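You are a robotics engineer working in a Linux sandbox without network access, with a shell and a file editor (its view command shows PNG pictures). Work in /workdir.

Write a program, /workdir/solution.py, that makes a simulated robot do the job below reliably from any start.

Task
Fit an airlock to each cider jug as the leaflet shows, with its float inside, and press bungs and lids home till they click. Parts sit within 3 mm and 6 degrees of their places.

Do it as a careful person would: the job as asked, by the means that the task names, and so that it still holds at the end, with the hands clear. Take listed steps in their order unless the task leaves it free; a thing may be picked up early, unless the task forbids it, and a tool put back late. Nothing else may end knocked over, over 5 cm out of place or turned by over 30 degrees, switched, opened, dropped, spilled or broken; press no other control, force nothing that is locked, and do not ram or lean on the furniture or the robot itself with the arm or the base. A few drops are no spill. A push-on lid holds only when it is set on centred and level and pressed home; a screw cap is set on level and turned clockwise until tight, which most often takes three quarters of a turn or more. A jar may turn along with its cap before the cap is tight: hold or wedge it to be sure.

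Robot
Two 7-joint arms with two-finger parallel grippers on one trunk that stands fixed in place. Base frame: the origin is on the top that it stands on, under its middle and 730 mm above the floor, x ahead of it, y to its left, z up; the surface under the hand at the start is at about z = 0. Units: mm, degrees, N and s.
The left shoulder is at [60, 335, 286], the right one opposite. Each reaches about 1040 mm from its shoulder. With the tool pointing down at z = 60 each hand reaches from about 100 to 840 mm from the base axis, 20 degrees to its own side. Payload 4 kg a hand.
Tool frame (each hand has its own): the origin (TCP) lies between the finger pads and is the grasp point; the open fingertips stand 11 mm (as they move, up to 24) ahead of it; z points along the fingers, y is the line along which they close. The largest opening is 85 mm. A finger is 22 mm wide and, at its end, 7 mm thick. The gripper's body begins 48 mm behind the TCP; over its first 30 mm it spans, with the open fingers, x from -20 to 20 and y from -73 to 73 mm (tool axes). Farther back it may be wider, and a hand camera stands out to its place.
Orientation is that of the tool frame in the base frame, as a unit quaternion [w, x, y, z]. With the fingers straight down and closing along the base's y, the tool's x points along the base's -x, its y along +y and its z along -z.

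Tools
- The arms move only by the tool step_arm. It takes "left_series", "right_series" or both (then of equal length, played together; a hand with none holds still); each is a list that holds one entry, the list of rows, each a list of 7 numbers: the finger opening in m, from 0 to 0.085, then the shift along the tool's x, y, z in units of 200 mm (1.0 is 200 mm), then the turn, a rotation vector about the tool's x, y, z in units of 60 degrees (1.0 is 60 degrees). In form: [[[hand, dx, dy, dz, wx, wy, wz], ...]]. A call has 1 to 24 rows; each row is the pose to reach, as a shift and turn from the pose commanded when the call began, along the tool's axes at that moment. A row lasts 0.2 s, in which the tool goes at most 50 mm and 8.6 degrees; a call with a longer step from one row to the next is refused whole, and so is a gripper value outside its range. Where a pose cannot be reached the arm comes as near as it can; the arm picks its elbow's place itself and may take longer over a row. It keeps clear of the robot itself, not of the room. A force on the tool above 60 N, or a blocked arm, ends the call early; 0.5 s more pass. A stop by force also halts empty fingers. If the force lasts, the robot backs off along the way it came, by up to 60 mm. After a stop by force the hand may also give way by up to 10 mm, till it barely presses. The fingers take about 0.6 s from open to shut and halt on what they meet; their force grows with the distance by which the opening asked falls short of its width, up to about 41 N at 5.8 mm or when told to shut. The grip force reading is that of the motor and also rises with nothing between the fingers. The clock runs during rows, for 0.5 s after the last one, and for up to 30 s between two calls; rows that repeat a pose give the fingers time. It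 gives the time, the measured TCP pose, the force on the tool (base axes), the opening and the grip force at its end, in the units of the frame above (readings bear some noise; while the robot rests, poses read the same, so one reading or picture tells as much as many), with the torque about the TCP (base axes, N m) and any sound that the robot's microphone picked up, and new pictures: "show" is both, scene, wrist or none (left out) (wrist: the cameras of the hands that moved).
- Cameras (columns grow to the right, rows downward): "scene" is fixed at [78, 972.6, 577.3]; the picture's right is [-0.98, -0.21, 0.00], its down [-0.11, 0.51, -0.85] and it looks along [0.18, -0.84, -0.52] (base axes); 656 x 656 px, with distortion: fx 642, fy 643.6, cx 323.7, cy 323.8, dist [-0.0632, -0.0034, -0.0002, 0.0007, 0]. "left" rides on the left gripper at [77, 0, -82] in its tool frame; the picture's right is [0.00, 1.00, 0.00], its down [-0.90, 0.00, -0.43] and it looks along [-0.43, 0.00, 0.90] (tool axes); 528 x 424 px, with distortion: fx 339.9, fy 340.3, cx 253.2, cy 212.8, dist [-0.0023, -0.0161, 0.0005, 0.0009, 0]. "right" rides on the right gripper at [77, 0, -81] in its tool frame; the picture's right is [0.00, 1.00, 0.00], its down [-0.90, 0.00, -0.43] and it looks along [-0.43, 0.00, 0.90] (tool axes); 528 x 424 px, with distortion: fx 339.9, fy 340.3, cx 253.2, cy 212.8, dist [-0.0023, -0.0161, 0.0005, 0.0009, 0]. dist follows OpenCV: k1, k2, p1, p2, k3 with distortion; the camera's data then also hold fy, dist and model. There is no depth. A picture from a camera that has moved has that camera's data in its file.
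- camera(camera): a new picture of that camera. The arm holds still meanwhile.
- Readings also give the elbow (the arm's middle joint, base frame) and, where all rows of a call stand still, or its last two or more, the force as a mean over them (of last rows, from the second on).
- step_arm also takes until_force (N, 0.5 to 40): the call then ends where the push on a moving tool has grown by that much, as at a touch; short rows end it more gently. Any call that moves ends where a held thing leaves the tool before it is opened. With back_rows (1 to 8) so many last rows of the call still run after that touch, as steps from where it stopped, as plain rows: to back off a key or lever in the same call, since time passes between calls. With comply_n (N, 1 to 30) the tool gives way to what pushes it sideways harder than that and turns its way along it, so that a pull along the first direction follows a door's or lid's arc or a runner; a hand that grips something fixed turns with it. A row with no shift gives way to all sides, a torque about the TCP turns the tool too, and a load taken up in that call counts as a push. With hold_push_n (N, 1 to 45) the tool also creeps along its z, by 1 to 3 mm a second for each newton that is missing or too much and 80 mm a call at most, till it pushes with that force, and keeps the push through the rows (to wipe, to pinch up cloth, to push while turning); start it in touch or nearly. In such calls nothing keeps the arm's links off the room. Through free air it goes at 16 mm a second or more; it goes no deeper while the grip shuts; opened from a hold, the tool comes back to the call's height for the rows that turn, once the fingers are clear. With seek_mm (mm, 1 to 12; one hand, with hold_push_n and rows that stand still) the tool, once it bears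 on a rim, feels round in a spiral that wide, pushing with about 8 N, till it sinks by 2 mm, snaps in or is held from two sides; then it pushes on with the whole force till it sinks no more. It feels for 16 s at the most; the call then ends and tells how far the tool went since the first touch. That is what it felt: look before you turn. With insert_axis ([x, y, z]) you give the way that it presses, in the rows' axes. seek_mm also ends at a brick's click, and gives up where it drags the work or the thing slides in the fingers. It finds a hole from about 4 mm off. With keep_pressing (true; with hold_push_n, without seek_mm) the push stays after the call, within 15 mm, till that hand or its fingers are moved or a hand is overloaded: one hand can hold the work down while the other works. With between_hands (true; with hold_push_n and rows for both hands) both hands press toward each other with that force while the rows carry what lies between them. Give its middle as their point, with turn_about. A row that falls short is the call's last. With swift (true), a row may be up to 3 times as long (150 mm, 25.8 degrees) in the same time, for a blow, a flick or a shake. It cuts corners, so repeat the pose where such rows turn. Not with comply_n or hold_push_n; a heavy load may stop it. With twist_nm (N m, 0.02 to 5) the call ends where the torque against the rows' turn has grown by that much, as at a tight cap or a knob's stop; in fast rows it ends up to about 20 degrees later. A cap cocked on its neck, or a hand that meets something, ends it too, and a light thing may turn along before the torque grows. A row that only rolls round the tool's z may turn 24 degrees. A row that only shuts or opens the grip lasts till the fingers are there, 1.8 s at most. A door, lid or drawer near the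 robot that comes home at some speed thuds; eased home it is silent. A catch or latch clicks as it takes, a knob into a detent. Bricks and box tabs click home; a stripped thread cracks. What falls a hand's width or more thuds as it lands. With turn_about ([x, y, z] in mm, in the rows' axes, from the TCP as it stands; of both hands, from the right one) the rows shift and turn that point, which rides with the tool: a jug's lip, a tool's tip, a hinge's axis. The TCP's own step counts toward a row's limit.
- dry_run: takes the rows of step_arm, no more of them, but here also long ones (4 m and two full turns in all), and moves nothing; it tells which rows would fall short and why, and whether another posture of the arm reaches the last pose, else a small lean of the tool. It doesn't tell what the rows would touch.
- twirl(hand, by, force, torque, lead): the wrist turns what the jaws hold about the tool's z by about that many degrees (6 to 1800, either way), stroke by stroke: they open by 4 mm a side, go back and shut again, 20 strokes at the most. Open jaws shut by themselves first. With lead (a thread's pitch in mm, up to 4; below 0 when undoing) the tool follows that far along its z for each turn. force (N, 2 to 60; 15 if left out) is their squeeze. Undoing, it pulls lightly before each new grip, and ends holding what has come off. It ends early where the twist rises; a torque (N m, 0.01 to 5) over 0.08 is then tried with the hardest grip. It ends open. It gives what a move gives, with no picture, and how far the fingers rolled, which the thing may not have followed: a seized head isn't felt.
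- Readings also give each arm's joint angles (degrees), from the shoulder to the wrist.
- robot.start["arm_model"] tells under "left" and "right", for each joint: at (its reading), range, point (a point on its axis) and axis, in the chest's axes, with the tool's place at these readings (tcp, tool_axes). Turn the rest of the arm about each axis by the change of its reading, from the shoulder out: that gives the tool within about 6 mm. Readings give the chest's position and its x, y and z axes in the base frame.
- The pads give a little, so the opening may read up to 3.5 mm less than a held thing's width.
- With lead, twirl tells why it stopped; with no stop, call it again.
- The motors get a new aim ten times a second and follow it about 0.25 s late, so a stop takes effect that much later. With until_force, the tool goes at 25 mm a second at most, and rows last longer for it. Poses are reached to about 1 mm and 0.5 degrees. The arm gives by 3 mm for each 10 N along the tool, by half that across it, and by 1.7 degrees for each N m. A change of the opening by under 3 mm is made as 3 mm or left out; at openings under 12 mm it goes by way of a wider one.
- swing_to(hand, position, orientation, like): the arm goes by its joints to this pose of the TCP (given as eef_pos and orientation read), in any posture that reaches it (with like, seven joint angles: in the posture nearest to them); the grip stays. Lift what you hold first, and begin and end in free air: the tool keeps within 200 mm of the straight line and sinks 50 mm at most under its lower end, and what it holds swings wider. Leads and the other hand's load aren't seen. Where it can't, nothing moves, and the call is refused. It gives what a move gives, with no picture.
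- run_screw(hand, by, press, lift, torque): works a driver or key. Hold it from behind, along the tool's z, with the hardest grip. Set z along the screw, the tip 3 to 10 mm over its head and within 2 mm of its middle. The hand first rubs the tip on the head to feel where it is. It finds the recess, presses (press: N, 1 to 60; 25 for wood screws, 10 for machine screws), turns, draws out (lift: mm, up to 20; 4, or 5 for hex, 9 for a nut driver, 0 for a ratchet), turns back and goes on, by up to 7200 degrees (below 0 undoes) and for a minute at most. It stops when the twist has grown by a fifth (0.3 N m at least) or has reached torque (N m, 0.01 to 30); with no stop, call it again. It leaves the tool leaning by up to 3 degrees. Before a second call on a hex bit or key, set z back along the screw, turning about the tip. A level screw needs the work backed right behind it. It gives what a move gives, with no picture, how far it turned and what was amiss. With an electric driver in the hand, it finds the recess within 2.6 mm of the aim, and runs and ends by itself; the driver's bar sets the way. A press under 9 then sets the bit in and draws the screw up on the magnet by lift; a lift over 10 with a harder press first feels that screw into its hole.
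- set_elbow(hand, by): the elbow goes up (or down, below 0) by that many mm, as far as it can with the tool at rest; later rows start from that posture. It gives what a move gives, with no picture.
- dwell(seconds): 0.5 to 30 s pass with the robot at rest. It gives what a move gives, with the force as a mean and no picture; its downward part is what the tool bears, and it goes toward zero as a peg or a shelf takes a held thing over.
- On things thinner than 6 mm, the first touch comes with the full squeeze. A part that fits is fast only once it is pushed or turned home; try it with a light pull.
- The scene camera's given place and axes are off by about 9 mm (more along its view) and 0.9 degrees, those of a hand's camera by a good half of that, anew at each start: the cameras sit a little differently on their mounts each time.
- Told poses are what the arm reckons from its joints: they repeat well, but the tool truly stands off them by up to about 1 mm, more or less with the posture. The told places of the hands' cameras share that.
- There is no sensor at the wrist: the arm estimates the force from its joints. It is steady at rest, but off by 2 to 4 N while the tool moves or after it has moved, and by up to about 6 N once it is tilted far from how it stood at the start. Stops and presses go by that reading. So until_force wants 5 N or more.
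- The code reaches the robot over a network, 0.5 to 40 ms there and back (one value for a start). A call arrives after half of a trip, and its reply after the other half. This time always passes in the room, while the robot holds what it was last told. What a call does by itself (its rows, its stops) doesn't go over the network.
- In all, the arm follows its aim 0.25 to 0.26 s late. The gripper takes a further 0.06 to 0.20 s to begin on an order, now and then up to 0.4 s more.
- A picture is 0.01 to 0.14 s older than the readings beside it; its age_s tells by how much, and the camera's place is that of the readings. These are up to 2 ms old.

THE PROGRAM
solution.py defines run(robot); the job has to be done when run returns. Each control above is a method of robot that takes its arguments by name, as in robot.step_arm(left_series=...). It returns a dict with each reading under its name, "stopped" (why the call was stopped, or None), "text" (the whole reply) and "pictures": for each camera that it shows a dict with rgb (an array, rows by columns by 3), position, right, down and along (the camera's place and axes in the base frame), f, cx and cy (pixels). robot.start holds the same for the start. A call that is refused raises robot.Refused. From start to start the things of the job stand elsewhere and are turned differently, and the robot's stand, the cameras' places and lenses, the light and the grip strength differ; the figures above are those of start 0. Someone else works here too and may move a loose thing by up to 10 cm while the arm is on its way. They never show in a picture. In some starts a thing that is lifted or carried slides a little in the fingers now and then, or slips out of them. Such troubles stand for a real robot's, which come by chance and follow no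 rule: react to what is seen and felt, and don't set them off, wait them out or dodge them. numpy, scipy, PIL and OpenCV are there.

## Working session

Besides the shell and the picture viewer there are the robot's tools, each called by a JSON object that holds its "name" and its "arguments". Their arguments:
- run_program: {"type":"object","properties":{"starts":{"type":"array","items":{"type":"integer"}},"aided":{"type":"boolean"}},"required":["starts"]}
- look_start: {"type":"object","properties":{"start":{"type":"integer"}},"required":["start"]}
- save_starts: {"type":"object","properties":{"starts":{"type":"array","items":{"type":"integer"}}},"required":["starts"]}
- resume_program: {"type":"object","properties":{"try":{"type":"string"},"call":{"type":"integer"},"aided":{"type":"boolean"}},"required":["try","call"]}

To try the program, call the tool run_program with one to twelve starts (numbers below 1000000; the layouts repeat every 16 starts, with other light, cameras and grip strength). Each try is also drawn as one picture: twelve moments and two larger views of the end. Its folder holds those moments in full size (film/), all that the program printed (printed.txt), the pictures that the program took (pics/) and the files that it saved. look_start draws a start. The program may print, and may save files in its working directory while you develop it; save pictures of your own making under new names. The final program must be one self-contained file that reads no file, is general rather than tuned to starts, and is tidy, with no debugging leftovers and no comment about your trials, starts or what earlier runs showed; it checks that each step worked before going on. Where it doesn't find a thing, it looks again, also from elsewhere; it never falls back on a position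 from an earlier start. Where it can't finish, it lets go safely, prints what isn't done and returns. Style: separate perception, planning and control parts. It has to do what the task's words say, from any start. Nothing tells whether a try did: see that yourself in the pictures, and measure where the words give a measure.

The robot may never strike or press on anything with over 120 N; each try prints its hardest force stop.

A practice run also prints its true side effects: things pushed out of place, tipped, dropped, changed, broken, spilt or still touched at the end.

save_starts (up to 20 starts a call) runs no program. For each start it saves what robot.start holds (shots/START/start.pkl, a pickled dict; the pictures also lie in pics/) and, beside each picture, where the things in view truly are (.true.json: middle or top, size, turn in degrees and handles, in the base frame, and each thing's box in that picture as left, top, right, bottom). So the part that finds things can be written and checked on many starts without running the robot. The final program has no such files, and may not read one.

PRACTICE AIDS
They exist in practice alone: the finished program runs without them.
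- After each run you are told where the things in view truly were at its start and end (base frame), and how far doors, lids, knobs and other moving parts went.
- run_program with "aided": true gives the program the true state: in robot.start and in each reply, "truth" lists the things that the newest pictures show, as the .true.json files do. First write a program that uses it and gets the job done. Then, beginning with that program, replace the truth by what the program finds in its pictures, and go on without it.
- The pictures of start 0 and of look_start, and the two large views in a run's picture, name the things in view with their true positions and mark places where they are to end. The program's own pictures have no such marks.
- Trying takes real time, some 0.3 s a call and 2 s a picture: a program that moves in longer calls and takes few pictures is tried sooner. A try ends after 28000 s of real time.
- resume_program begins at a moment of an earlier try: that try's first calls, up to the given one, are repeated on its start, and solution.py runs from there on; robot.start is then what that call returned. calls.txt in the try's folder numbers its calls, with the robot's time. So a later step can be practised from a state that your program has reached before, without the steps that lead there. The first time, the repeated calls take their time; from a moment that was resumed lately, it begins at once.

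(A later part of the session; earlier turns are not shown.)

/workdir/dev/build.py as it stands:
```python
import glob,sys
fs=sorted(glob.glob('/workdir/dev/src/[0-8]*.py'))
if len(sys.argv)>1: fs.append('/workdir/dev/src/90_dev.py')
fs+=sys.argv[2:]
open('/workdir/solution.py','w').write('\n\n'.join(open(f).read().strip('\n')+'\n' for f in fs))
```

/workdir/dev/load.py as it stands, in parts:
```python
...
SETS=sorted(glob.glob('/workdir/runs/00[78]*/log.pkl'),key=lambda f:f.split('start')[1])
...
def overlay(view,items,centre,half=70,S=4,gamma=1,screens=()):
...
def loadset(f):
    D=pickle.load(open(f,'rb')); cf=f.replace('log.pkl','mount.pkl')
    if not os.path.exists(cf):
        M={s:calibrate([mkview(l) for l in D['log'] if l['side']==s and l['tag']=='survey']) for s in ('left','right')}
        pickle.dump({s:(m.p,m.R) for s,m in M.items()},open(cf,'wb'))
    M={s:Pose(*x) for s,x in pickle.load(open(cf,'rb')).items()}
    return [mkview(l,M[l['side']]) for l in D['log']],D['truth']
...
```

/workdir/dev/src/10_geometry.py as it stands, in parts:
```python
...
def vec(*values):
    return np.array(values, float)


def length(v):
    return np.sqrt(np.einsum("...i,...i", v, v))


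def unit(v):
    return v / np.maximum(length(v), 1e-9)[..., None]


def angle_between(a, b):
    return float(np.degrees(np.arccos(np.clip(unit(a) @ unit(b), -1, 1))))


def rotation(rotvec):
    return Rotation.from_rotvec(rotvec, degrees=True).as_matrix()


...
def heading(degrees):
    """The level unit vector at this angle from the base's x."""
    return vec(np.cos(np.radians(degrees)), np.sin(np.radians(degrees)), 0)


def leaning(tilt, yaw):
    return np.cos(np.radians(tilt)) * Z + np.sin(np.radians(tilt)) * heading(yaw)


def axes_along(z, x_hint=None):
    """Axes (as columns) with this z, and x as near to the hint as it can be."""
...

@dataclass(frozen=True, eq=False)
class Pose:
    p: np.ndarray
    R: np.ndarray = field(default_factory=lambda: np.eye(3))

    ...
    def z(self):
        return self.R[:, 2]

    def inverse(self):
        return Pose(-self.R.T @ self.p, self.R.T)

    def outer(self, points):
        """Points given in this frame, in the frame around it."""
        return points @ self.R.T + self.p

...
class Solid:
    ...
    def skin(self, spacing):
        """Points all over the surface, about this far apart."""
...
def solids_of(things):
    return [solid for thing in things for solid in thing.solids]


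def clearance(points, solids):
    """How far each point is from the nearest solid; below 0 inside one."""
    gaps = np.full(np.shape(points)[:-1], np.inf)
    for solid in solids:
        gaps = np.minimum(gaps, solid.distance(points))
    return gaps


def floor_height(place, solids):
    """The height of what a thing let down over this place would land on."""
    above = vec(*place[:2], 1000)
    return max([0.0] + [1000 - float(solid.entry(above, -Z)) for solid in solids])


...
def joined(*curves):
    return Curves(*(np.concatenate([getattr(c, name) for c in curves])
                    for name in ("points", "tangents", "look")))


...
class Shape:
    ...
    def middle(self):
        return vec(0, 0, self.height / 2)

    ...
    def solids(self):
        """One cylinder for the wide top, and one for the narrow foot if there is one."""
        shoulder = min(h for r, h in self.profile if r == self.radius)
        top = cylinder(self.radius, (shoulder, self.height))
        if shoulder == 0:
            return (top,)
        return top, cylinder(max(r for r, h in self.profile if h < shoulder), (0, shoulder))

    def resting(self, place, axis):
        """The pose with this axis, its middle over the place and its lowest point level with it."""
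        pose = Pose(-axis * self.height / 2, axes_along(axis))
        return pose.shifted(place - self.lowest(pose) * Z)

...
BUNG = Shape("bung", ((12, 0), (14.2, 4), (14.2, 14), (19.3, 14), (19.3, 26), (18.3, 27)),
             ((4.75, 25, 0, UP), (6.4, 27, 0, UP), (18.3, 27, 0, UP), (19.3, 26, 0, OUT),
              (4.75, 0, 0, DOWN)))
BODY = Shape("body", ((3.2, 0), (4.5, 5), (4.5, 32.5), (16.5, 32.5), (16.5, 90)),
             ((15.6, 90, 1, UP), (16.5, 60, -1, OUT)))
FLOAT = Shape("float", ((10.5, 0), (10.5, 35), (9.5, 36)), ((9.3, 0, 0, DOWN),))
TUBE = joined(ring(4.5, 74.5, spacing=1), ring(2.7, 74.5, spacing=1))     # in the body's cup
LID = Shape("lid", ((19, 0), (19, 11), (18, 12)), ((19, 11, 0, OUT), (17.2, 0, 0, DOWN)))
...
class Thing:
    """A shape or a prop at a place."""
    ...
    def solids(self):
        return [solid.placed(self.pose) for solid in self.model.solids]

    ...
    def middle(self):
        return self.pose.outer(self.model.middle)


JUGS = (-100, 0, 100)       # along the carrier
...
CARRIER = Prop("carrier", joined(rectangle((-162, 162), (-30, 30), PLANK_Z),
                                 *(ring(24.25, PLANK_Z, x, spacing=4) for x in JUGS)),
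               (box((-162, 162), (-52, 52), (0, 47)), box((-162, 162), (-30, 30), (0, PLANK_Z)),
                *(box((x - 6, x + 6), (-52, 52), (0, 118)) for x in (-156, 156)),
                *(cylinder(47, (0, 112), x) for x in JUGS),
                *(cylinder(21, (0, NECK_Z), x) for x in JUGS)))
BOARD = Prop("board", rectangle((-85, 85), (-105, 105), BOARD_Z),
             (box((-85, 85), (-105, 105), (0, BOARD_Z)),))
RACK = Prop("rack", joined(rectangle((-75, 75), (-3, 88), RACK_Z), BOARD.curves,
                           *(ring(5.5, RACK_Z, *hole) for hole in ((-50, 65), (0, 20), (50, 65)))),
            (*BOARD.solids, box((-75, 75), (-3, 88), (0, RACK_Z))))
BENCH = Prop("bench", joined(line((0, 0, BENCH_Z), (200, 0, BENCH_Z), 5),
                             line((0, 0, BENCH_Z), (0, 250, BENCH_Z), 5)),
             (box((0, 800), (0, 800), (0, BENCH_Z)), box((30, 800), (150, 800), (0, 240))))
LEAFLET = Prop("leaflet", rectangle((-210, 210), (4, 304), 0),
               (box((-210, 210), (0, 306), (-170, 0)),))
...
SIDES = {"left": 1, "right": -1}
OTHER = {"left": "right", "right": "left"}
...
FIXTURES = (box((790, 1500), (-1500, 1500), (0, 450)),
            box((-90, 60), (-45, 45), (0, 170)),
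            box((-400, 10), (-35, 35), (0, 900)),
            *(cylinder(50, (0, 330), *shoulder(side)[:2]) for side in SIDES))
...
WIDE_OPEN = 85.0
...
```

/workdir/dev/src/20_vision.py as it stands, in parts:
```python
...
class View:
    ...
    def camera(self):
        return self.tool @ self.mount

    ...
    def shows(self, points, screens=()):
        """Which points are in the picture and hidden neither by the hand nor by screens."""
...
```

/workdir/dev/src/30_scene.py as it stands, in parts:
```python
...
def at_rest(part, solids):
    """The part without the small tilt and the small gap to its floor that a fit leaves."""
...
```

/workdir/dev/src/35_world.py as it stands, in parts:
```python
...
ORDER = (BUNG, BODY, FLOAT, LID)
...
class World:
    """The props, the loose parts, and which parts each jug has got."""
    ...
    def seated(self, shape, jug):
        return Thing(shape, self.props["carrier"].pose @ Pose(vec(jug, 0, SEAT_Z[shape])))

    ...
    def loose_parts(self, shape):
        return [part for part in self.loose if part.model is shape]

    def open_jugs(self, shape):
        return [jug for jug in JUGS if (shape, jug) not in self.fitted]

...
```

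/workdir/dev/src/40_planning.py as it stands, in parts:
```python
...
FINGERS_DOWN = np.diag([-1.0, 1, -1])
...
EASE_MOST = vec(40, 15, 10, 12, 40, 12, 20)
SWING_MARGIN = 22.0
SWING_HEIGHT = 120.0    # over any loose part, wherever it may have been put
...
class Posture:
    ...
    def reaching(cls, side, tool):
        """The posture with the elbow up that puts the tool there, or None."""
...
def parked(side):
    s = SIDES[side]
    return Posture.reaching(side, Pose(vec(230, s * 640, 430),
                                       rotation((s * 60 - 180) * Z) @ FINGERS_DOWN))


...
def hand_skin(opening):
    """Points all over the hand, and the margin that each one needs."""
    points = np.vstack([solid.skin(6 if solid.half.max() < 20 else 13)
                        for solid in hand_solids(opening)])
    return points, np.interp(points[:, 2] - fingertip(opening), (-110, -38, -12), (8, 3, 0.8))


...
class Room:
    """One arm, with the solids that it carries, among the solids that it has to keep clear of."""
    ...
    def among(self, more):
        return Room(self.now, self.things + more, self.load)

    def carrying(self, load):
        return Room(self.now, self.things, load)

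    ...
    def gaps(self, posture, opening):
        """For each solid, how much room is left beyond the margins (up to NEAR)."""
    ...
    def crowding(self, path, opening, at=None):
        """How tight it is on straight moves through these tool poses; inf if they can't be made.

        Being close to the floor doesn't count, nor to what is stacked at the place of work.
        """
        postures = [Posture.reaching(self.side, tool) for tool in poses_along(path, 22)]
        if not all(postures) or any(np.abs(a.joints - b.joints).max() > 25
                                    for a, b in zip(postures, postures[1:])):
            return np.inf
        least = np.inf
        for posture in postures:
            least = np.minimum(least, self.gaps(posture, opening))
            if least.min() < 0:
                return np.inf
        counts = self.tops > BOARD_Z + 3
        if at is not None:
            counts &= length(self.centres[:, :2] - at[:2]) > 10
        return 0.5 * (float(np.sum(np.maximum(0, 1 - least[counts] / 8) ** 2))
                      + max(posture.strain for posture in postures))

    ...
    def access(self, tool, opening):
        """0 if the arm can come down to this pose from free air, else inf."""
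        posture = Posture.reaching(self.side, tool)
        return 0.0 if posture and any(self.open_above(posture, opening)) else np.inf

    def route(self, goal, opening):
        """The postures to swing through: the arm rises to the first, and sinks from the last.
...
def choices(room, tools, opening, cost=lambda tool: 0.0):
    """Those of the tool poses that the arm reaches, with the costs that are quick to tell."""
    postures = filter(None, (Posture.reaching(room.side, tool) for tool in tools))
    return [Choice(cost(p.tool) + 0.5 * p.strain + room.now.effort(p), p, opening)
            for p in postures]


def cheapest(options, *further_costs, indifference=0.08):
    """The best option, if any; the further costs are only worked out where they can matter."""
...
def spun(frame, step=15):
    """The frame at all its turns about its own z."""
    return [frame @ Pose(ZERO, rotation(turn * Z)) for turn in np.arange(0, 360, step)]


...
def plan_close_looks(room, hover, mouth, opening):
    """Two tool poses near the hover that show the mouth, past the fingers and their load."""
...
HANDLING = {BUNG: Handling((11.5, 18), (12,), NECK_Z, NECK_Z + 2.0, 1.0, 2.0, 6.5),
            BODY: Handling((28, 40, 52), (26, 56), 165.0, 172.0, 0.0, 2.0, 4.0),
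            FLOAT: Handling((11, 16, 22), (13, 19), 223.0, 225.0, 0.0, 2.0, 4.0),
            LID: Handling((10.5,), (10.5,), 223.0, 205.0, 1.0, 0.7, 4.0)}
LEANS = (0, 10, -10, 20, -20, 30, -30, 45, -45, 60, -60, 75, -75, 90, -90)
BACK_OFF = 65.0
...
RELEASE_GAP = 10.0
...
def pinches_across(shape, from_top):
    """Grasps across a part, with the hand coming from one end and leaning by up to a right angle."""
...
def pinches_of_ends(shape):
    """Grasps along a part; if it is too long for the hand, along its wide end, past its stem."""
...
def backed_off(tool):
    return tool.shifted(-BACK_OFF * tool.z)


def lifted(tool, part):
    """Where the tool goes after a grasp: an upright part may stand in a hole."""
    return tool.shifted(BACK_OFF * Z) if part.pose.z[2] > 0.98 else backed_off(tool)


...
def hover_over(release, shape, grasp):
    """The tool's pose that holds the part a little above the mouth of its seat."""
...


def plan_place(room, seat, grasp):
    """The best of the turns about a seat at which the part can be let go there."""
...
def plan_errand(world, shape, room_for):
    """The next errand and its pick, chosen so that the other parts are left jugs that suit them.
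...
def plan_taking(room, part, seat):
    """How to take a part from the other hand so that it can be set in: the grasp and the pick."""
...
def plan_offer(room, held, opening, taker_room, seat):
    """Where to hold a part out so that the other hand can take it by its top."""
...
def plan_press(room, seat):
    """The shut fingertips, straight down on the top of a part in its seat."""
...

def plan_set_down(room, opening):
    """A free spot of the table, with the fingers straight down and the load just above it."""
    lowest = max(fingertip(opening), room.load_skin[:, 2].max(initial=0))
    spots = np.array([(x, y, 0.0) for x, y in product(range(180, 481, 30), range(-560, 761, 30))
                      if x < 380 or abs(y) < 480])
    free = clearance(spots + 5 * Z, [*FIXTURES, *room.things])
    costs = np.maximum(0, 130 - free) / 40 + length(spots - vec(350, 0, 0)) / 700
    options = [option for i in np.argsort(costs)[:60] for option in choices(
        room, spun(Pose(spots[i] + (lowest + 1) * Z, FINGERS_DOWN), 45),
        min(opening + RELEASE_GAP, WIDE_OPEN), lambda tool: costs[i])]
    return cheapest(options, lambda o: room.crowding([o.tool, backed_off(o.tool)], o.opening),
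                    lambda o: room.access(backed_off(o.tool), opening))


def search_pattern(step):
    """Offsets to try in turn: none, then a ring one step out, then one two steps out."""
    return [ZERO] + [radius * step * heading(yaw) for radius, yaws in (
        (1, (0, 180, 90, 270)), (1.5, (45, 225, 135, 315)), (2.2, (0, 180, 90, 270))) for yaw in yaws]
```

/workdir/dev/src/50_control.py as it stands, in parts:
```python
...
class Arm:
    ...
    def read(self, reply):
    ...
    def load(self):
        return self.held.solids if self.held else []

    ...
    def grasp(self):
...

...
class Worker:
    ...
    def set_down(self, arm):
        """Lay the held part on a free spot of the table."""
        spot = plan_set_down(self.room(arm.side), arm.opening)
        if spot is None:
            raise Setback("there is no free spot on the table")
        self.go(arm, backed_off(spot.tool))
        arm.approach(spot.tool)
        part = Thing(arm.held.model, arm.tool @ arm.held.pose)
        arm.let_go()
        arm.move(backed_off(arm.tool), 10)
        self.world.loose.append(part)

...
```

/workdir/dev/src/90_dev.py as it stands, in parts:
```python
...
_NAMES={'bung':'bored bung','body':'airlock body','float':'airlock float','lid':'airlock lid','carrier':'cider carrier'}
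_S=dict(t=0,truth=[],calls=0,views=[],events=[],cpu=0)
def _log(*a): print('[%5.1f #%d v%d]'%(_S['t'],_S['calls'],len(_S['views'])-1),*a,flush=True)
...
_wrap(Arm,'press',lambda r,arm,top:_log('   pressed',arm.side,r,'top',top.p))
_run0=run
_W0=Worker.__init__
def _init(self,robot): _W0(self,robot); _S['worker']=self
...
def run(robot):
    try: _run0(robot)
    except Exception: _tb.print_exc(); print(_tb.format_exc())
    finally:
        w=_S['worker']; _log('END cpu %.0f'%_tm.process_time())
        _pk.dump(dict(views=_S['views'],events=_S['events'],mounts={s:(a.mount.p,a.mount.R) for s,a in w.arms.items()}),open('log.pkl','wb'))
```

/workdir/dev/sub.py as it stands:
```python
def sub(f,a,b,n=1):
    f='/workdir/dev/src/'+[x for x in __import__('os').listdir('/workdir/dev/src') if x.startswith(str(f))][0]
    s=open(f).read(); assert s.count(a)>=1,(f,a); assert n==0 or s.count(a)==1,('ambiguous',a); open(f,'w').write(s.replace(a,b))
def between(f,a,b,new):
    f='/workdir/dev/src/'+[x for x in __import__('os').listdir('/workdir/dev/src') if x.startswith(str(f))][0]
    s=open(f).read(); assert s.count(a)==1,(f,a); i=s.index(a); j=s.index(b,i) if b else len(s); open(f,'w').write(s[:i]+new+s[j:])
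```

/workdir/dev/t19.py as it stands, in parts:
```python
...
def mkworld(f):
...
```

```bash
cd /workdir && cat > dev/t30.py <<'EOF'
__name__='x'
exec(open('/workdir/dev/t19.py').read())
w=mkworld(SETS[11]); now={s:parked(s) for s in SIDES}
def room_for(side,part): return Room(now[side],w.solids(part)+parked(OTHER[side]).solids(85))
for j in JUGS: w.fitted+=[(BUNG,j),(BODY,j)]
part=[p for p in w.loose_parts(FLOAT) if abs(p.pose.z[2])<.5][0]
part.pose=at_rest(part,solids_of(w.props.values())).pose
w.loose=[p for p in w.loose if p.model is LID]+[part]
print(part.middle,part.pose.z,{n:t.pose.p[:2] for n,t in w.props.items()})
room=room_for('left',part); around=room.among(part.solids)
frame = Pose(part.pose.p, axes_along(part.pose.z, Z))
for g in [*pinches_across(FLOAT,True),*pinches_across(FLOAT,False),*pinches_of_ends(FLOAT)]:
  best=None
  for pose in spun(frame,7.5):
    tool=pose@g.tool
    if angle_between(tool.z,-Z)>65: continue
    P=Posture.reaching('left',tool)
    if P:
        gp=around.gaps(P,g.width+8); i=gp.argmin()
        if best is None or gp[i]>best[0]: best=(gp[i].round(1),tool.z,around.centres[i],around.halves[i],around.crowding([tool,backed_off(tool)],g.width+8),around.access(backed_off(tool),g.width+8))
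  if best and best[0]>-8: print(round(g.lean),g.tool.p,best)
V,T=loadset(SETS[11]); c=part.middle
V=[v for v in V if v.shows(c)]
V.sort(key=lambda v:length(v.camera.p-c))
cv2.imwrite('/tmp/a.png',np.hstack([overlay(v,[(BENCH,w.props['bench'].pose)],c,half=130,S=2) for v in V[:3]]))
EOF
export OMP_NUM_THREADS=1; python dev/t30.py | cut -c1-220
```

```text
[451.31 623.94  10.5 ] [1.   0.06 0.  ] {'carrier': array([281.45, 249.08]), 'rack': array([325.66, 544.61]), 'board': array([319.74, -45.94]), 'bench': array([497.7 , 599.13]), 'leaflet': array([495.3 , 257.02])}
90 [17.37  0.   36.  ] (np.float64(-7.8), array([ 0.,  0., -1.]), array([897.7 , 999.13,  55.  ]), array([400., 400.,  55.]), inf, 0.0)
-90 [-17.37   0.    36.  ] (np.float64(-4.1), array([ 0., -0., -1.]), array([897.7 , 999.13,  55.  ]), array([400., 400.,  55.]), inf, 0.0)
90 [21.37  0.   36.  ] (np.float64(-3.8), array([ 0.,  0., -1.]), array([897.7 , 999.13,  55.  ]), array([400., 400.,  55.]), inf, 0.0)
-90 [-21.37   0.    36.  ] (np.float64(-0.1), array([ 0., -0., -1.]), array([897.7 , 999.13,  55.  ]), array([400., 400.,  55.]), inf, 0.0)
90 [17.37  0.   31.  ] (np.float64(-7.8), array([ 0.,  0., -1.]), array([897.7 , 999.13,  55.  ]), array([400., 400.,  55.]), inf, 0.0)
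-90 [-17.37   0.    31.  ] (np.float64(-4.1), array([ 0., -0., -1.]), array([897.7 , 999.13,  55.  ]), array([400., 400.,  55.]), inf, 0.0)
90 [21.37  0.   31.  ] (np.float64(-3.8), array([ 0.,  0., -1.]), array([897.7 , 999.13,  55.  ]), array([400., 400.,  55.]), inf, 0.0)
-90 [-21.37   0.    31.  ] (np.float64(-0.1), array([ 0., -0., -1.]), array([897.7 , 999.13,  55.  ]), array([400., 400.,  55.]), inf, 0.0)
90 [17.37  0.   25.  ] (np.float64(-7.8), array([ 0.,  0., -1.]), array([897.7 , 999.13,  55.  ]), array([400., 400.,  55.]), inf, 0.0)
-90 [-17.37   0.    25.  ] (np.float64(-4.1), array([ 0., -0., -1.]), array([897.7 , 999.13,  55.  ]), array([400., 400.,  55.]), inf, 0.0)
90 [21.37  0.   25.  ] (np.float64(-3.8), array([ 0.,  0., -1.]), array([897.7 , 999.13,  55.  ]), array([400., 400.,  55.]), inf, 0.0)
-90 [-21.37   0.    25.  ] (np.float64(-0.1), array([ 0., -0., -1.]), array([897.7 , 999.13,  55.  ]), array([400., 400.,  55.]), inf, 0.0)
-105 [-16.78   0.    -3.93] (np.float64(-6.5), array([ 0.26,  0.02, -0.97]), array([368.12, 546.46,  22.5 ]), array([75. , 45.5, 22.5]), inf, 0.0)
105 [16.78  0.   -3.93] (np.float64(-6.5), array([ 0.26,  0.02, -0.97]), array([368.12, 546.46,  22.5 ]), array([75. , 45.5, 22.5]), inf, 0.0)
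-120 [-18.51   0.    -2.71] (np.float64(-7.2), array([ 0.52, -0.3 , -0.8 ]), array([368.12, 546.46,  22.5 ]), array([75. , 45.5, 22.5]), inf, 0.0)
120 [18.51  0.   -2.71] (np.float64(-7.2), array([ 0.52, -0.3 , -0.8 ]), array([368.12, 546.46,  22.5 ]), array([75. , 45.5, 22.5]), inf, 0.0)
-90 [-17.37   0.     2.  ] (np.float64(-2.2), array([ 0.02, -0.26, -0.97]), array([500.,   0., -50.]), array([1000., 1500.,   50.]), inf, 0.0)
90 [17.37  0.    2.  ] (np.float64(-7.8), array([ 0.,  0., -1.]), array([897.7 , 999.13,  55.  ]), array([400., 400.,  55.]), inf, 0.0)
-105 [-16.78   0.     2.07] (np.float64(-2.4), array([ 0.26,  0.02, -0.97]), array([368.12, 546.46,  22.5 ]), array([75. , 45.5, 22.5]), inf, 0.0)
105 [16.78  0.    2.07] (np.float64(-2.4), array([ 0.26,  0.02, -0.97]), array([368.12, 546.46,  22.5 ]), array([75. , 45.5, 22.5]), inf, 0.0)
-105 [-20.65   0.    -3.93] (np.float64(-3.7), array([ 0.28, -0.35, -0.89]), array([368.12, 546.46,  22.5 ]), array([75. , 45.5, 22.5]), inf, 0.0)
105 [20.65  0.   -3.93] (np.float64(-3.7), array([ 0.28, -0.35, -0.89]), array([368.12, 546.46,  22.5 ]), array([75. , 45.5, 22.5]), inf, 0.0)
-90 [-21.37   0.     2.  ] (np.float64(-0.1), array([ 0.01, -0.13, -0.99]), array([897.7 , 999.13,  55.  ]), array([400., 400.,  55.]), inf, 0.0)
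90 [21.37  0.    2.  ] (np.float64(-3.8), array([ 0.,  0., -1.]), array([897.7 , 999.13,  55.  ]), array([400., 400.,  55.]), inf, 0.0)
-105 [-20.65   0.     2.07] (np.float64(-0.6), array([ 0.27, -0.11, -0.96]), array([368.12, 546.46,  22.5 ]), array([75. , 45.5, 22.5]), inf, 0.0)
105 [20.65  0.    2.07] (np.float64(-0.6), array([ 0.27, -0.11, -0.96]), array([368.12, 546.46,  22.5 ]), array([75. , 45.5, 22.5]), inf, 0.0)
-90 [-17.37   0.     8.  ] (np.float64(-4.1), array([ 0., -0., -1.]), array([897.7 , 999.13,  55.  ]), array([400., 400.,  55.]), inf, 0.0)
90 [17.37  0.    8.  ] (np.float64(-7.8), array([ 0.,  0., -1.]), array([897.7 , 999.13,  55.  ]), array([400., 400.,  55.]), inf, 0.0)
-90 [-21.37   0.     8.  ] (np.float64(-0.1), array([ 0., -0., -1.]), array([897.7 , 999.13,  55.  ]), array([400., 400.,  55.]), inf, 0.0)
90 [21.37  0.    8.  ] (np.float64(-3.8), array([ 0.,  0., -1.]), array([897.7 , 999.13,  55.  ]), array([400., 400.,  55.]), inf, 0.0)
```

View /tmp/a.png

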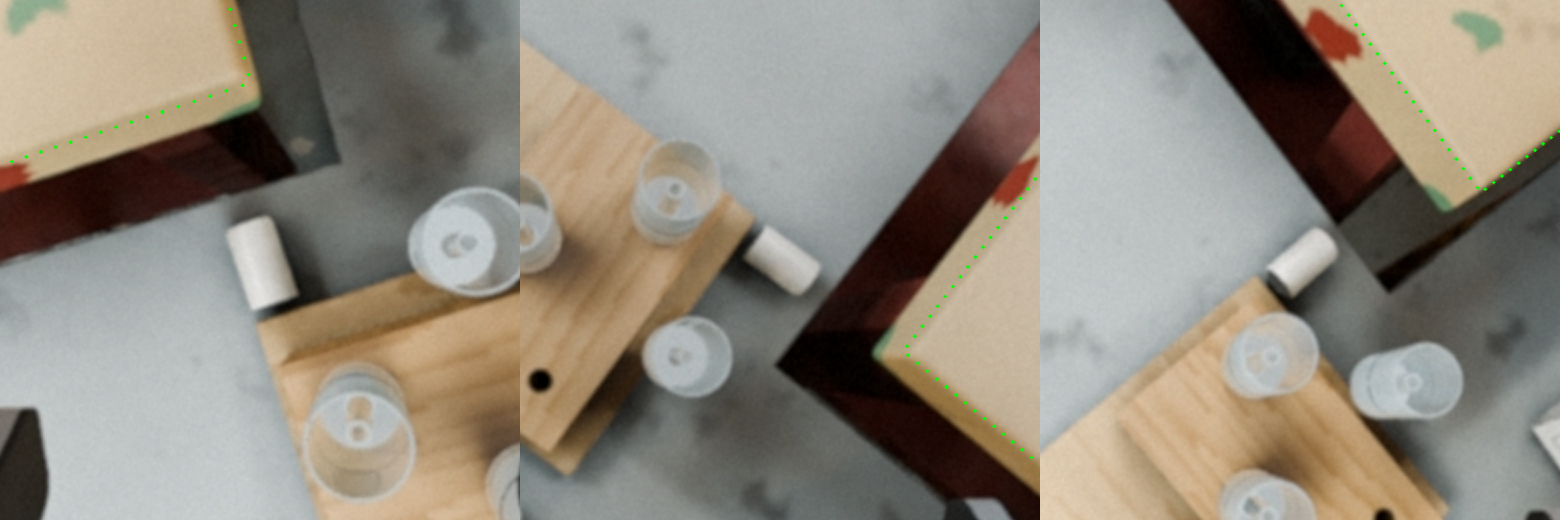

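```bash
cd /workdir && python - <<'EOF'
exec(open('dev/sub.py').read())
sub(40,"(-110, -38, -12), (8, 3, 0.8))","(-110, -38, -12), (4, 2, 0.8))")
sub(40,"SWING_MARGIN = 22.0","SWING_MARGIN = 25.0")
sub(40,"""        return 0.5 * (float(np.sum(np.maximum(0, 1 - least[counts] / 8) ** 2))
                      + max(posture.strain for posture in postures))""","""        return (0.8 * float(np.sum(np.maximum(0, 1 - least[counts] / 11) ** 2))
                + 0.5 * max(posture.strain for posture in postures))""")
sub(40,"75, -75, 90, -90)","75, -75, 82, -82, 90, -90)")
EOF
cat > dev/t31.py <<'EOF'
exec(open('/workdir/dev/load.py').read())
def layout(seed):
    g=np.random.default_rng(seed); w=World()
    ox=g.choice([0,0,-50,-100]); oy=g.choice([0,0,0,0,0,-50,-50,-330])
    def prop(m,x,y,yaw,j=15,jy=8): return Thing(m,Pose(vec(x+ox+g.uniform(-j,j),y+oy+g.uniform(-j,j),0),rotation((yaw+g.uniform(-jy,jy))*Z)))
    w.props=dict(carrier=prop(CARRIER,298,240,-90,25,10),rack=prop(RACK,320,530,-90),board=prop(BOARD,320,-45,-90,8,4))
    L=prop(LEAFLET,485,240,-90,45,5); w.props['leaflet']=Thing(LEAFLET,Pose(L.pose.p,L.pose.R@rotation(60*X)))
    w.props['bench']=Thing(BENCH,Pose(vec(497,600,0)))
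    R,B=w.props['rack'].pose,w.props['board'].pose
    home=[(FLOAT,R.outer(vec(x,-60,9))) for x in(-55,0,55)]+[(BODY,R.outer(vec(*h,13))) for h in((-50,65),(0,20),(50,65))]+[(BUNG,B.outer(vec(*h,9))) for h in((-55,-60),(0,-25),(55,-60))]+[(LID,B.outer(vec(*h,9))) for h in((-55,35),(0,70),(55,35))]
    parts=[Thing(s,Pose(p)) for s,p in home]
    for i in g.permutation(12):
        if g.random()>.42: continue
        s,p=home[i]; others=solids_of(w.props.values())+solids_of(t for k,t in enumerate(parts) if k!=i)+list(FIXTURES)
        for _ in range(200):
            q=p+g.uniform(20,140)*heading(g.uniform(0,360)); q[2]=floor_height(q,solids_of(w.props.values()))
            if q[2]>10 or (q[0]>465 and q[1]>565) or q[0]<110: continue
            axis=Z
            if q[2]==0 and g.random()<.35: axis={BUNG:leaning(63,g.uniform(0,360)),LID:Z}.get(s,heading(g.uniform(0,360)))
            if s is BODY and axis is Z and q[2]==0: pass
            t=Thing(s,s.resting(q,axis)); sk=np.vstack([x.skin(5) for x in t.solids])
            near=[o for o in others if o.pose.p[2]+o.half[2]>q[2]+1 or o.pose.R[2,2]<.99]
            if clearance(sk,near).min()>(3 if axis is not Z else 12) and all(abs(floor_height(q+s.radius*heading(a),solids_of(w.props.values()))-q[2])<1 for a in range(0,360,90)): parts[i]=t; break
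    w.loose=parts; return w
def simulate(w,verbose=False):
    now={s:parked(s) for s in SIDES}; out=[]
    def room_for(side,part): return Room(now[side],w.solids(part)+parked(OTHER[side]).solids(85))
    for sh in ORDER:
        for k in range(7):
            if not w.open_jugs(sh): break
            e=plan_errand(w,sh,room_for)
            if e is None:
                out.append('NOPLAN %s %s'%(sh.name,[(p.middle.round().tolist(),p.pose.z.round(1).tolist()) for p in w.loose_parts(sh)])); w.loose=[p for p in w.loose if p.model is not sh]; w.fitted+=[(sh,j) for j in w.open_jugs(sh)]; break
            e,pick=e; side=e.side; now[OTHER[side]]=parked(OTHER[side])
            if not room_for(side,None).route(Posture.reaching(side,backed_off(pick.tool)),pick.opening): out.append('NOROUTE1 '+sh.name)
            w.loose.remove(e.part); now[side]=Posture.reaching(side,lifted(pick.tool,e.part))
            seat=w.seated(sh,e.jug); grasp=e.grasp; held=Thing(sh,grasp.tool.inverse())
            if e.cost>5:
                rm=room_for(side,None).carrying(held.solids)
                off=plan_offer(rm,held,grasp.width,Room(now[OTHER[side]],w.solids()),seat)
                if off:
                    out.append('hand '+sh.name); side=OTHER[side]; grasp,pk=plan_taking(Room(now[side],w.solids()+off.posture.solids(grasp.width)),Thing(sh,off.tool@held.pose),seat); now[side]=pk.posture; held=Thing(sh,grasp.tool.inverse())
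                else:
                    out.append('down %s t%d'%(sh.name,angle_between(e.part.pose.z,Z))); d=plan_set_down(rm,grasp.width); t=Thing(sh,d.tool@held.pose)
                    ax=t.pose.z; ax=Z*np.sign(ax[2]) if abs(ax[2])>.9 else leaning(63,np.degrees(np.arctan2(ax[1],ax[0]))) if sh is BUNG else unit(ax*vec(1,1,0))
                    w.loose.append(Thing(sh,sh.resting(t.middle*vec(1,1,0),ax))); now[side]=Posture.reaching(side,backed_off(d.tool)); continue
            pl=plan_place(room_for(side,None),seat,grasp)
            hv=hover_over(pl.tool,sh,grasp); rm=room_for(side,None).carrying(held.solids)
            L=plan_close_looks(rm,hv,vec(*seat.pose.p[:2],HANDLING[sh].mouth_z),grasp.width)
            if len(L)<2: out.append('LOOKS%d %s'%(len(L),sh.name))
            if L and not rm.route(Posture.reaching(side,L[0]),grasp.width): out.append('NOROUTE2 '+sh.name)
            now[side]=Posture.reaching(side,hv); w.fitted.append((sh,e.jug))
            if sh in (BUNG,LID) and not any(plan_press(room_for(x,None),seat) for x in SIDES): out.append('NOPRESS')
        else: out.append('LOOP '+sh.name)
    return out
if __name__=='__main__':
    for seed in range(int(sys.argv[1]),int(sys.argv[2])):
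        t0=time.time(); w=layout(seed); n=sum(p.pose.z[2]<.9 for p in w.loose); print(seed,'lying',n,simulate(w),'%.0fs'%(time.time()-t0),flush=True)
EOF
export OMP_NUM_THREADS=1 OPENBLAS_NUM_THREADS=1; python dev/build.py dev; (timeout 560 python dev/t19.py 2>&1 | cut -c1-300 | grep -v " t  0 " > /tmp/t19.txt &) ; timeout 400 python dev/t31.py 0 40; cat /tmp/t19.txt
```

```text
0 lying 2 [] 20s
1 lying 1 ['down body t90'] 26s
2 lying 0 [] 14s
3 lying 1 [] 20s
4 lying 1 [] 28s
5 lying 0 [] 9s
6 lying 2 [] 18s
7 lying 1 [] 19s
8 lying 0 [] 9s
9 lying 1 [] 11s
10 lying 0 [] 15s
11 lying 1 [] 21s
12 lying 0 [] 10s
13 lying 1 ['hand body', 'NOPLAN float [([134.0, 352.0, 18.0], [0.0, 0.0, 1.0])]'] 26s
14 lying 0 [] 5s
15 lying 0 [] 13s
16 lying 2 ['down float t90'] 32s
17 lying 1 ['hand bung'] 26s
18 lying 1 ['hand body'] 17s
19 lying 0 [] 6s
20 lying 0 [] 12s
21 lying 1 [] 10s
22 lying 0 [] 14s
23 lying 1 [] 13s
24 lying 0 [] 3s
[-61.26   5.6    0.    78.02   0.    96.38   1.26] 1.530555893832145e-13 2.0399493967905296e-16 1.1457157353758233e-13
[0.0, 0.0, 0.0, 0.15, 0.0, 0.0, 0.0]
[-61.26   5.6    0.    78.02  -0.    96.38   1.26] 1.530555893832145e-13 3.3306690738754696e-16 1.1457157353758233e-13
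[0.0, 0.0, 0.0, 0.29, 0.0, 0.06, 0.0]
start16
  body  t 90 left  jug-100 cost 6.33 (g 0.85 p 0.48) lean  105 tilt 21 open+18  2.5s r1 [295, 158] OFFER (0.06, array([ 13.,   5.,   0., 106., -59.,  68., 100.])) 0.5s take 0.22 [ 19.   3.   0.  82. -28.  84.  71.] | place 0.06 drop 0 looks [(0, 35, 0), (0, -35, 0)] r2 [460, 277] 0.0s
start17
  body  t 89 left  jug-100 cost 1.30 (g 0.70 p 0.43) lean   60 tilt 30 open+18  3.9s r1 [275, 400, 151] | place 0.25 drop 0 looks [(-55, 65, -95), (0, 0, 0)] r2 [151, 400, 273] 0.1s
  body  t 90 left  jug 100 cost 6.66 (g 0.70 p 0.96) lean  120 tilt 30 open+18  2.4s r1 [338, 327] OFFER (0.06, array([  3.,  -7.,   0., 108., -42.,  70., 132.])) 0.2s take 0.38 [ 32.  -8.   0. 125. -76.  33. -95.] | place 0.11 drop 0 looks [(-39, 0, -23), (82, 0, 7)] r2 [408, 317] 0.1s
start18
  bung  t 61 left  jug-100 cost 0.97 (g 0.70 p 0.11) lean   60 tilt  1 open+18  2.1s r1 [235, 144] | place 0.19 drop 1 looks [(-38, 0, -65), (-23, -65, -39)] r2 [234, 253] 0.1s press ('left', 0.06)
  lid   t 25 left  jug 100 cost 0.48 (g 0.27 p 0.16) lean   10 tilt 15 open+18  0.1s r1 [272, 160] | place 0.09 drop 1 looks [(-44, 0, -8), (-44, 65, -8)] r2 [160, 273] 0.1s press ('left', 0.01)
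start19
  bung  t 65 left  jug-100 cost 1.00 (g 0.69 p 0.23) lean   45 tilt 21 open+18  0.9s r1 [215, 163] | place 0.18 drop 1 looks [(-32, -65, -32), (-53, 0, -53)] r2 [163, 216] 0.1s press ('left', 0.05)
  body  t 89 left  jug-100 cost 6.25 (g 0.70 p 0.55) lean  120 tilt 30 open+18  2.2s r1 [315, 152] OFFER (0.07, array([  5.,  16.,   0., 109., -72.,  83., 138.])) 0.7s take 0.23 [ 25.  -5.   0.  91. -24.  74.  30.] | place 0.06 drop 0 looks [(0, -35, 0), (0, 35, 0)] r2 [460, 277] 0.0s
  float t 89 left  jug 100 cost 1.86 (g 1.04 p 0.13) lean   82 tilt 10 open+18  1.2s r1 [298, 160] | place 0.65 drop 27 looks [(-10, 65, -74), (35, 0, -5)] r2 [160, 287] 0.0s
start20
  lid   t 24 right jug-100 cost 0.40 (g 0.00 p 0.24) lean    0 tilt 24 open+18  0.0s r1 [430, 154] | place 0.08 drop 1 looks [(-45, 0, 0), (-45, -65, 0)] r2 [154, 312] 0.1s press ('right', 0.01)
start21
  lid   t 24 left  jug-100 cost 0.47 (g 0.27 p 0.18) lean   10 tilt 14 open+18  0.1s r1 [272, 160] | place 0.07 drop 1 looks [(-44, 0, -8), (-44, -65, -8)] r2 [160, 273] 0.1s press ('left', 0.01)
start22
  bung  t 64 left  jug-100 cost 0.97 (g 0.69 p 0.21) lean   45 tilt 19 open+18  0.8s r1 [215, 164] | place 0.17 drop 1 looks [(-32, -65, -32), (-53, 0, -53)] r2 [164, 216] 0.1s press ('left', 0.06)
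  body  t 90 left  jug 100 cost 7.86 (g 2.25 p 0.61) lean   90 tilt 14 open+18  5.4s r1 [370, 143] OFFER None 0.0s SET DOWN [ 395.   -276.25   15.5 ] [-0.  1.  0.] 0.4709103991093652
  body  t 90 left  jug 100 cost 1.43 (g 0.67 p 0.65) lean   45 tilt 45 open+18  1.5s r1 [173, 170] | place 0.17 drop 0 looks [(-32, -65, -32), (-32, 65, -32)] r2 [205, 296] 0.1s
start23
  bung  t 64 right jug 100 cost 1.00 (g 0.54 p 0.33) lean   30 tilt 34 open+18  0.9s r1 [430, 154] | place 0.15 drop 1 looks [(-39, 0, -22), (-39, 65, -22)] r2 [184, 237] 0.1s press ('right', 0.05)
  body  t 90 left  jug 100 cost 3.37 (g 1.27 p 1.61) lean   75 tilt 26 open+8  8.4s r1 [430, 187] | place 0.51 drop 1 looks [(-28, 65, -106), (-19, -65, -72)] r2 [222, 244] 0.1s
  body  t 90 left  jug-100 cost 6.55 (g 0.82 p 0.73) lean  120 tilt 36 open+18  5.5s r1 [339, 215] OFFER (0.09, array([ 11.,  10.,   0.,  82., -29.,  95., 103.])) 0.0s take 0.51 [  22.   -1.    0.  133. -102.   52.  -81.] | place 0.14 drop 0 looks [(-42, 0, -15), (0, 65, 0)] r2 [404, 317] 0.1s
  lid   t 26 right jug 100 cost 1.46 (g 0.76 p 0.47) lean   45 tilt 25 open+18  1.5s r1 [313, 224] | place 0.04 drop 1 looks [(-32, -35, -32), (-32, 35, -32)] r2 [159, 403] 0.1s press ('right', 0.05)
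start25
  body  t 89 left  jug-100 cost 4.09 (g 1.22 p 2.19) lean   82 tilt  7 open+18  5.6s r1 [295, 162] | place 0.77 drop 1 looks [(0, 0, 0), (10, 0, 74)] r2 [162, 400, 262] 0.1s
  body  t 90 left  jug 100 cost 6.31 (g 1.07 p 0.24) lean   98 tilt 16 open+18  2.4s r1 [262, 404] OFFER (0.15, array([ 21.,   5.,   0.,  96., -49.,  67.,  84.])) 22.6s take 0.30 [ 27. -18.   0. 113. -26.  42. -43.] | place 0.06 drop 0 looks [(-39, 0, -22), (-95, -65, -55)] r2 [458, 317] 0.1s
start28
  float t 90 left  jug-100 cost 1.93 (g 1.27 p 0.31) lean   90 tilt 14 open+18  1.9s r1 [430, 188] | place 0.32 drop 32 looks [(0, 65, -110), (70, 0, -75)] r2 [158, 279] 0.1s
start29
  float t 89 left  jug-100 cost 8.74 (g 1.12 p 0.62) lean  -90 tilt  0 open+18  3.1s r1 [298, 161] OFFER None 7.5s SET DOWN [ 450.  -152.     9.5] [ 0. -1.  0.] 0.3937146028778243
  float t 89 right jug-100 cost 1.35 (g 0.92 p 0.21) lean   82 tilt  7 open+18  1.0s r1 [430, 156] | place 0.33 drop 27 looks [(-15, 0, -109), (63, 0, -54)] r2 [186, 382] 0.1s
start30
  bung  t 63 right jug   0 cost 1.14 (g 0.70 p 0.29) lean   60 tilt 20 open+18  4.1s r1 [430, 164] | place 0.09 drop 1 looks [(-38, 0, -65), (-22, -65, -39)] r2 [164, 308] 0.1s press ('right', 0.07)
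  bung  t 66 right jug-100 cost 2.22 (g 1.27 p 0.89) lean   90 tilt 24 open+18  2.4s r1 [233, 192] | place 0.11 drop 7 looks [(0, -65, -110), (0, 0, 0)] r2 [192, 197] 0.1s press ('right', 0.09)
  float t 89 left  jug 100 cost 6.74 (g 1.19 p 0.55) lean  -98 tilt 10 open+18  2.2s r1 [298, 160] OFFER None 15.5s SET DOWN [ 232.78 -267.22   11.9 ] [-0.7  -0.7  -0.14] 0.5702643096324895
  float t 98 left  jug 100 cost 5.88 (g 0.70 p 0.18) lean -120 tilt 22 open+18  1.6s r1 [166, 155] OFFER None 6.1s SET DOWN [ 224.39 -260.     17.09] [-0.87 -0.   -0.5 ] 0.4604435040093093
  float t120 left  jug 100 cost 5.67 (g 0.40 p 0.27) lean -150 tilt 29 open+18  1.1s r1 [150, 161] OFFER None 8.7s SET DOWN [ 231.72 -260.     19.84] [-0.5  -0.   -0.87] 0.4680494031798314
start31
  bung  t 66 left  jug-100 cost 1.01 (g 0.69 p 0.23) lean   45 tilt 21 open+18  0.7s r1 [215, 163] | place 0.19 drop 1 looks [(-32, -65, -32), (-53, 0, -53)] r2 [163, 216] 0.1s press ('left', 0.05)
  body  t 90 left  jug-100 cost 6.30 (g 1.07 p 0.23) lean  -98 tilt 16 open+18  2.4s r1 [295, 159] OFFER (0.26, array([ 19.,   4.,   0.,  98., -52.,  70., -73.])) 5.7s take 0.26 [ 11.  -1.   0.  95. -43.  80.   7.] | place 0.08 drop 0 looks [(0, 35, 0), (0, -35, 0)] r2 [458, 277] 0.0s
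```

```bash
cd /workdir && python - <<'EOF'
exec(open('dev/sub.py').read())
between(40,'def plan_set_down','def search_pattern','''def plan_set_down(room, held, opening):
    """A free spot of the table, with the part just above it and tilted as it will come to rest."""
    def awkwardness(turn):
        tilt = angle_between(turn @ held.pose.z, Z)
        return angle_between(turn[:, 2], -Z) / 120 + min(
            min(abs(tilt - rest) / 15, 2) + rest / 180 for rest in RESTING_TILTS[held.model])

    turns = [FINGERS_DOWN @ rotation(lean * Y) for lean in range(-60, 61, 2)]
    opened = min(opening + RELEASE_GAP, WIDE_OPEN)
    skin = np.vstack([hand_skin(round(opening))[0], room.load_skin])
    spots = np.array([(x, y, 0.0) for x, y in product(range(180, 481, 30), range(-560, 761, 30))
                      if x < 380 or abs(y) < 480])
    free = clearance(spots + 5 * Z, [*FIXTURES, *room.things])
    costs = np.maximum(0, 130 - free) / 40 + length(spots - vec(350, 0, 0)) / 700
    options = []
    for i, turn in product(np.argsort(costs)[:50], (min(turns, key=awkwardness), FINGERS_DOWN)):
        tool = Pose((1.5 - (skin @ turn[2]).min()) * Z, turn)
        options += choices(room, [pose @ tool for pose in spun(Pose(spots[i]), 45)], opened,
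                           lambda tool: costs[i] + awkwardness(turn))
    empty = room.carrying([])
    return cheapest(options, lambda o: empty.crowding([o.tool, backed_off(o.tool)], opened),
                    lambda o: room.access(backed_off(o.tool), opening))


''')
sub(10,'''TUBE = joined(''','''TUBE = joined(''')
sub(10,'''

@dataclass(frozen=True, eq=False)
class Squeezed:''','''RESTING_TILTS = {BUNG: (0, 63, 180), BODY: (90, 180), FLOAT: (0, 90, 180), LID: (0, 180)}


@dataclass(frozen=True, eq=False)
class Squeezed:''')
sub(50,'plan_set_down(self.room(arm.side), arm.opening)','plan_set_down(self.room(arm.side), arm.held, arm.opening)')
sub(90,'''        w=_S['worker']; _log(''','''        try: _verdict(robot)
        except Exception: print(_tb.format_exc())
        w=_S['worker']; _log(''')
sub(90,'''_run0=run
''','''def _verdict(robot):
    T=robot.camera(camera='scene').get('truth')
    if not T: return
    c=[t for t in T if t['name']=='cider carrier'][0]; C=Pose(vec(*c['centre'][:2],0),rotation(c['yaw']*Z)); ok=True; s=''
    for j in JUGS:
        for n,z in (('bung',152),('body',178),('float',191),('lid',220)):
            p=C.outer(vec(j,0,z)); t=min((t for t in T if t['name']==_NAMES[n]),key=lambda t:length(p-vec(*t['centre'])),default=None)
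            d=vec(*t['centre'])-p if t else vec(99,99,99); good=t and length(d[:2])<2.6 and abs(d[2])<0.6 and t['tilt']<5; ok&=bool(good)
            s+=' %s%s:%.0f/%.0f/t%s'%('' if good else '!!',n[:2],length(d[:2]),d[2],t and t['tilt'])
    print('VERDICT','OK' if ok else 'BAD',s)
_run0=run
''')
EOF
sed -i 's/plan_set_down(rm,grasp.width)/plan_set_down(rm,held,grasp.width)/' dev/t19.py dev/t31.py
export OMP_NUM_THREADS=1 OPENBLAS_NUM_THREADS=1; python dev/build.py dev; python dev/t19.py 6 10 11 2>&1 | cut -c1-300 | grep -v " t  0 "
```

```text
[-61.26   5.6    0.    78.02   0.    96.38   1.26] 1.530555893832145e-13 2.0399493967905296e-16 1.1457157353758233e-13
[0.0, 0.0, 0.0, 0.15, 0.0, 0.0, 0.0]
[-61.26   5.6    0.    78.02  -0.    96.38   1.26] 1.530555893832145e-13 3.3306690738754696e-16 1.1457157353758233e-13
[0.0, 0.0, 0.0, 0.29, 0.0, 0.06, 0.0]
start22
  bung  t 64 left  jug-100 cost 0.97 (g 0.69 p 0.21) lean   45 tilt 19 open+18  0.8s r1 [215, 164] | place 0.17 drop 1 looks [(-32, -65, -32), (-53, 0, -53)] r2 [164, 216] 0.1s press ('left', 0.06)
  body  t 90 left  jug 100 cost 7.86 (g 2.25 p 0.61) lean   90 tilt 14 open+18  4.6s r1 [370, 143] OFFER None 0.0s SET DOWN [ 373.75 -265.     16.  ] [ 1. -0.  0.] 0.9709103991093653
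  body  t 90 right jug 100 cost 1.21 (g 0.55 p 0.52) lean   45 tilt 45 open+18  0.9s r1 [430, 168] | place 0.10 drop 0 looks [(-28, 65, -127), (57, 0, 7)] r2 [168, 656] 0.1s
start29
  float t 89 left  jug-100 cost 8.74 (g 1.12 p 0.62) lean  -90 tilt  0 open+18  2.9s r1 [298, 161] OFFER None 7.1s SET DOWN [ 468. -170.   10.] [-1.  0.  0.] 0.8937146028778252
  float t 89 right jug-100 cost 1.53 (g 1.04 p 0.28) lean   82 tilt 10 open+18  1.2s r1 [430, 159] | place 0.14 drop 27 looks [(-15, 0, -109), (63, 0, -54)] r2 [224, 287] 0.1s
start30
  bung  t 63 right jug   0 cost 1.14 (g 0.70 p 0.29) lean   60 tilt 20 open+18  3.9s r1 [430, 164] | place 0.09 drop 1 looks [(-38, 0, -65), (-22, -65, -39)] r2 [164, 308] 0.1s press ('right', 0.07)
  bung  t 66 right jug-100 cost 2.22 (g 1.27 p 0.89) lean   90 tilt 24 open+18  2.3s r1 [233, 192] | place 0.11 drop 7 looks [(0, -65, -110), (0, 0, 0)] r2 [192, 197] 0.1s press ('right', 0.09)
  float t 89 left  jug 100 cost 6.74 (g 1.19 p 0.55) lean  -98 tilt 10 open+18  2.1s r1 [298, 160] OFFER None 14.9s SET DOWN [ 226.71 -260.     10.  ] [-1.  0. -0.] 1.1324369299184376
  float t 90 left  jug 100 cost 5.99 (g 0.92 p 0.07) lean  -98 tilt  7 open+18  1.8s r1 [162, 156] OFFER None 8.2s SET DOWN [ 220.71 -260.     10.  ] [-1.  0. -0.] 1.0031405237724145
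  float t 90 left  jug 100 cost 5.99 (g 0.92 p 0.07) lean  -98 tilt  7 open+18  1.9s r1 [158, 156] OFFER None 8.1s SET DOWN [ 220.71 -260.     10.  ] [-1.  0. -0.] 1.0025966250126235
```

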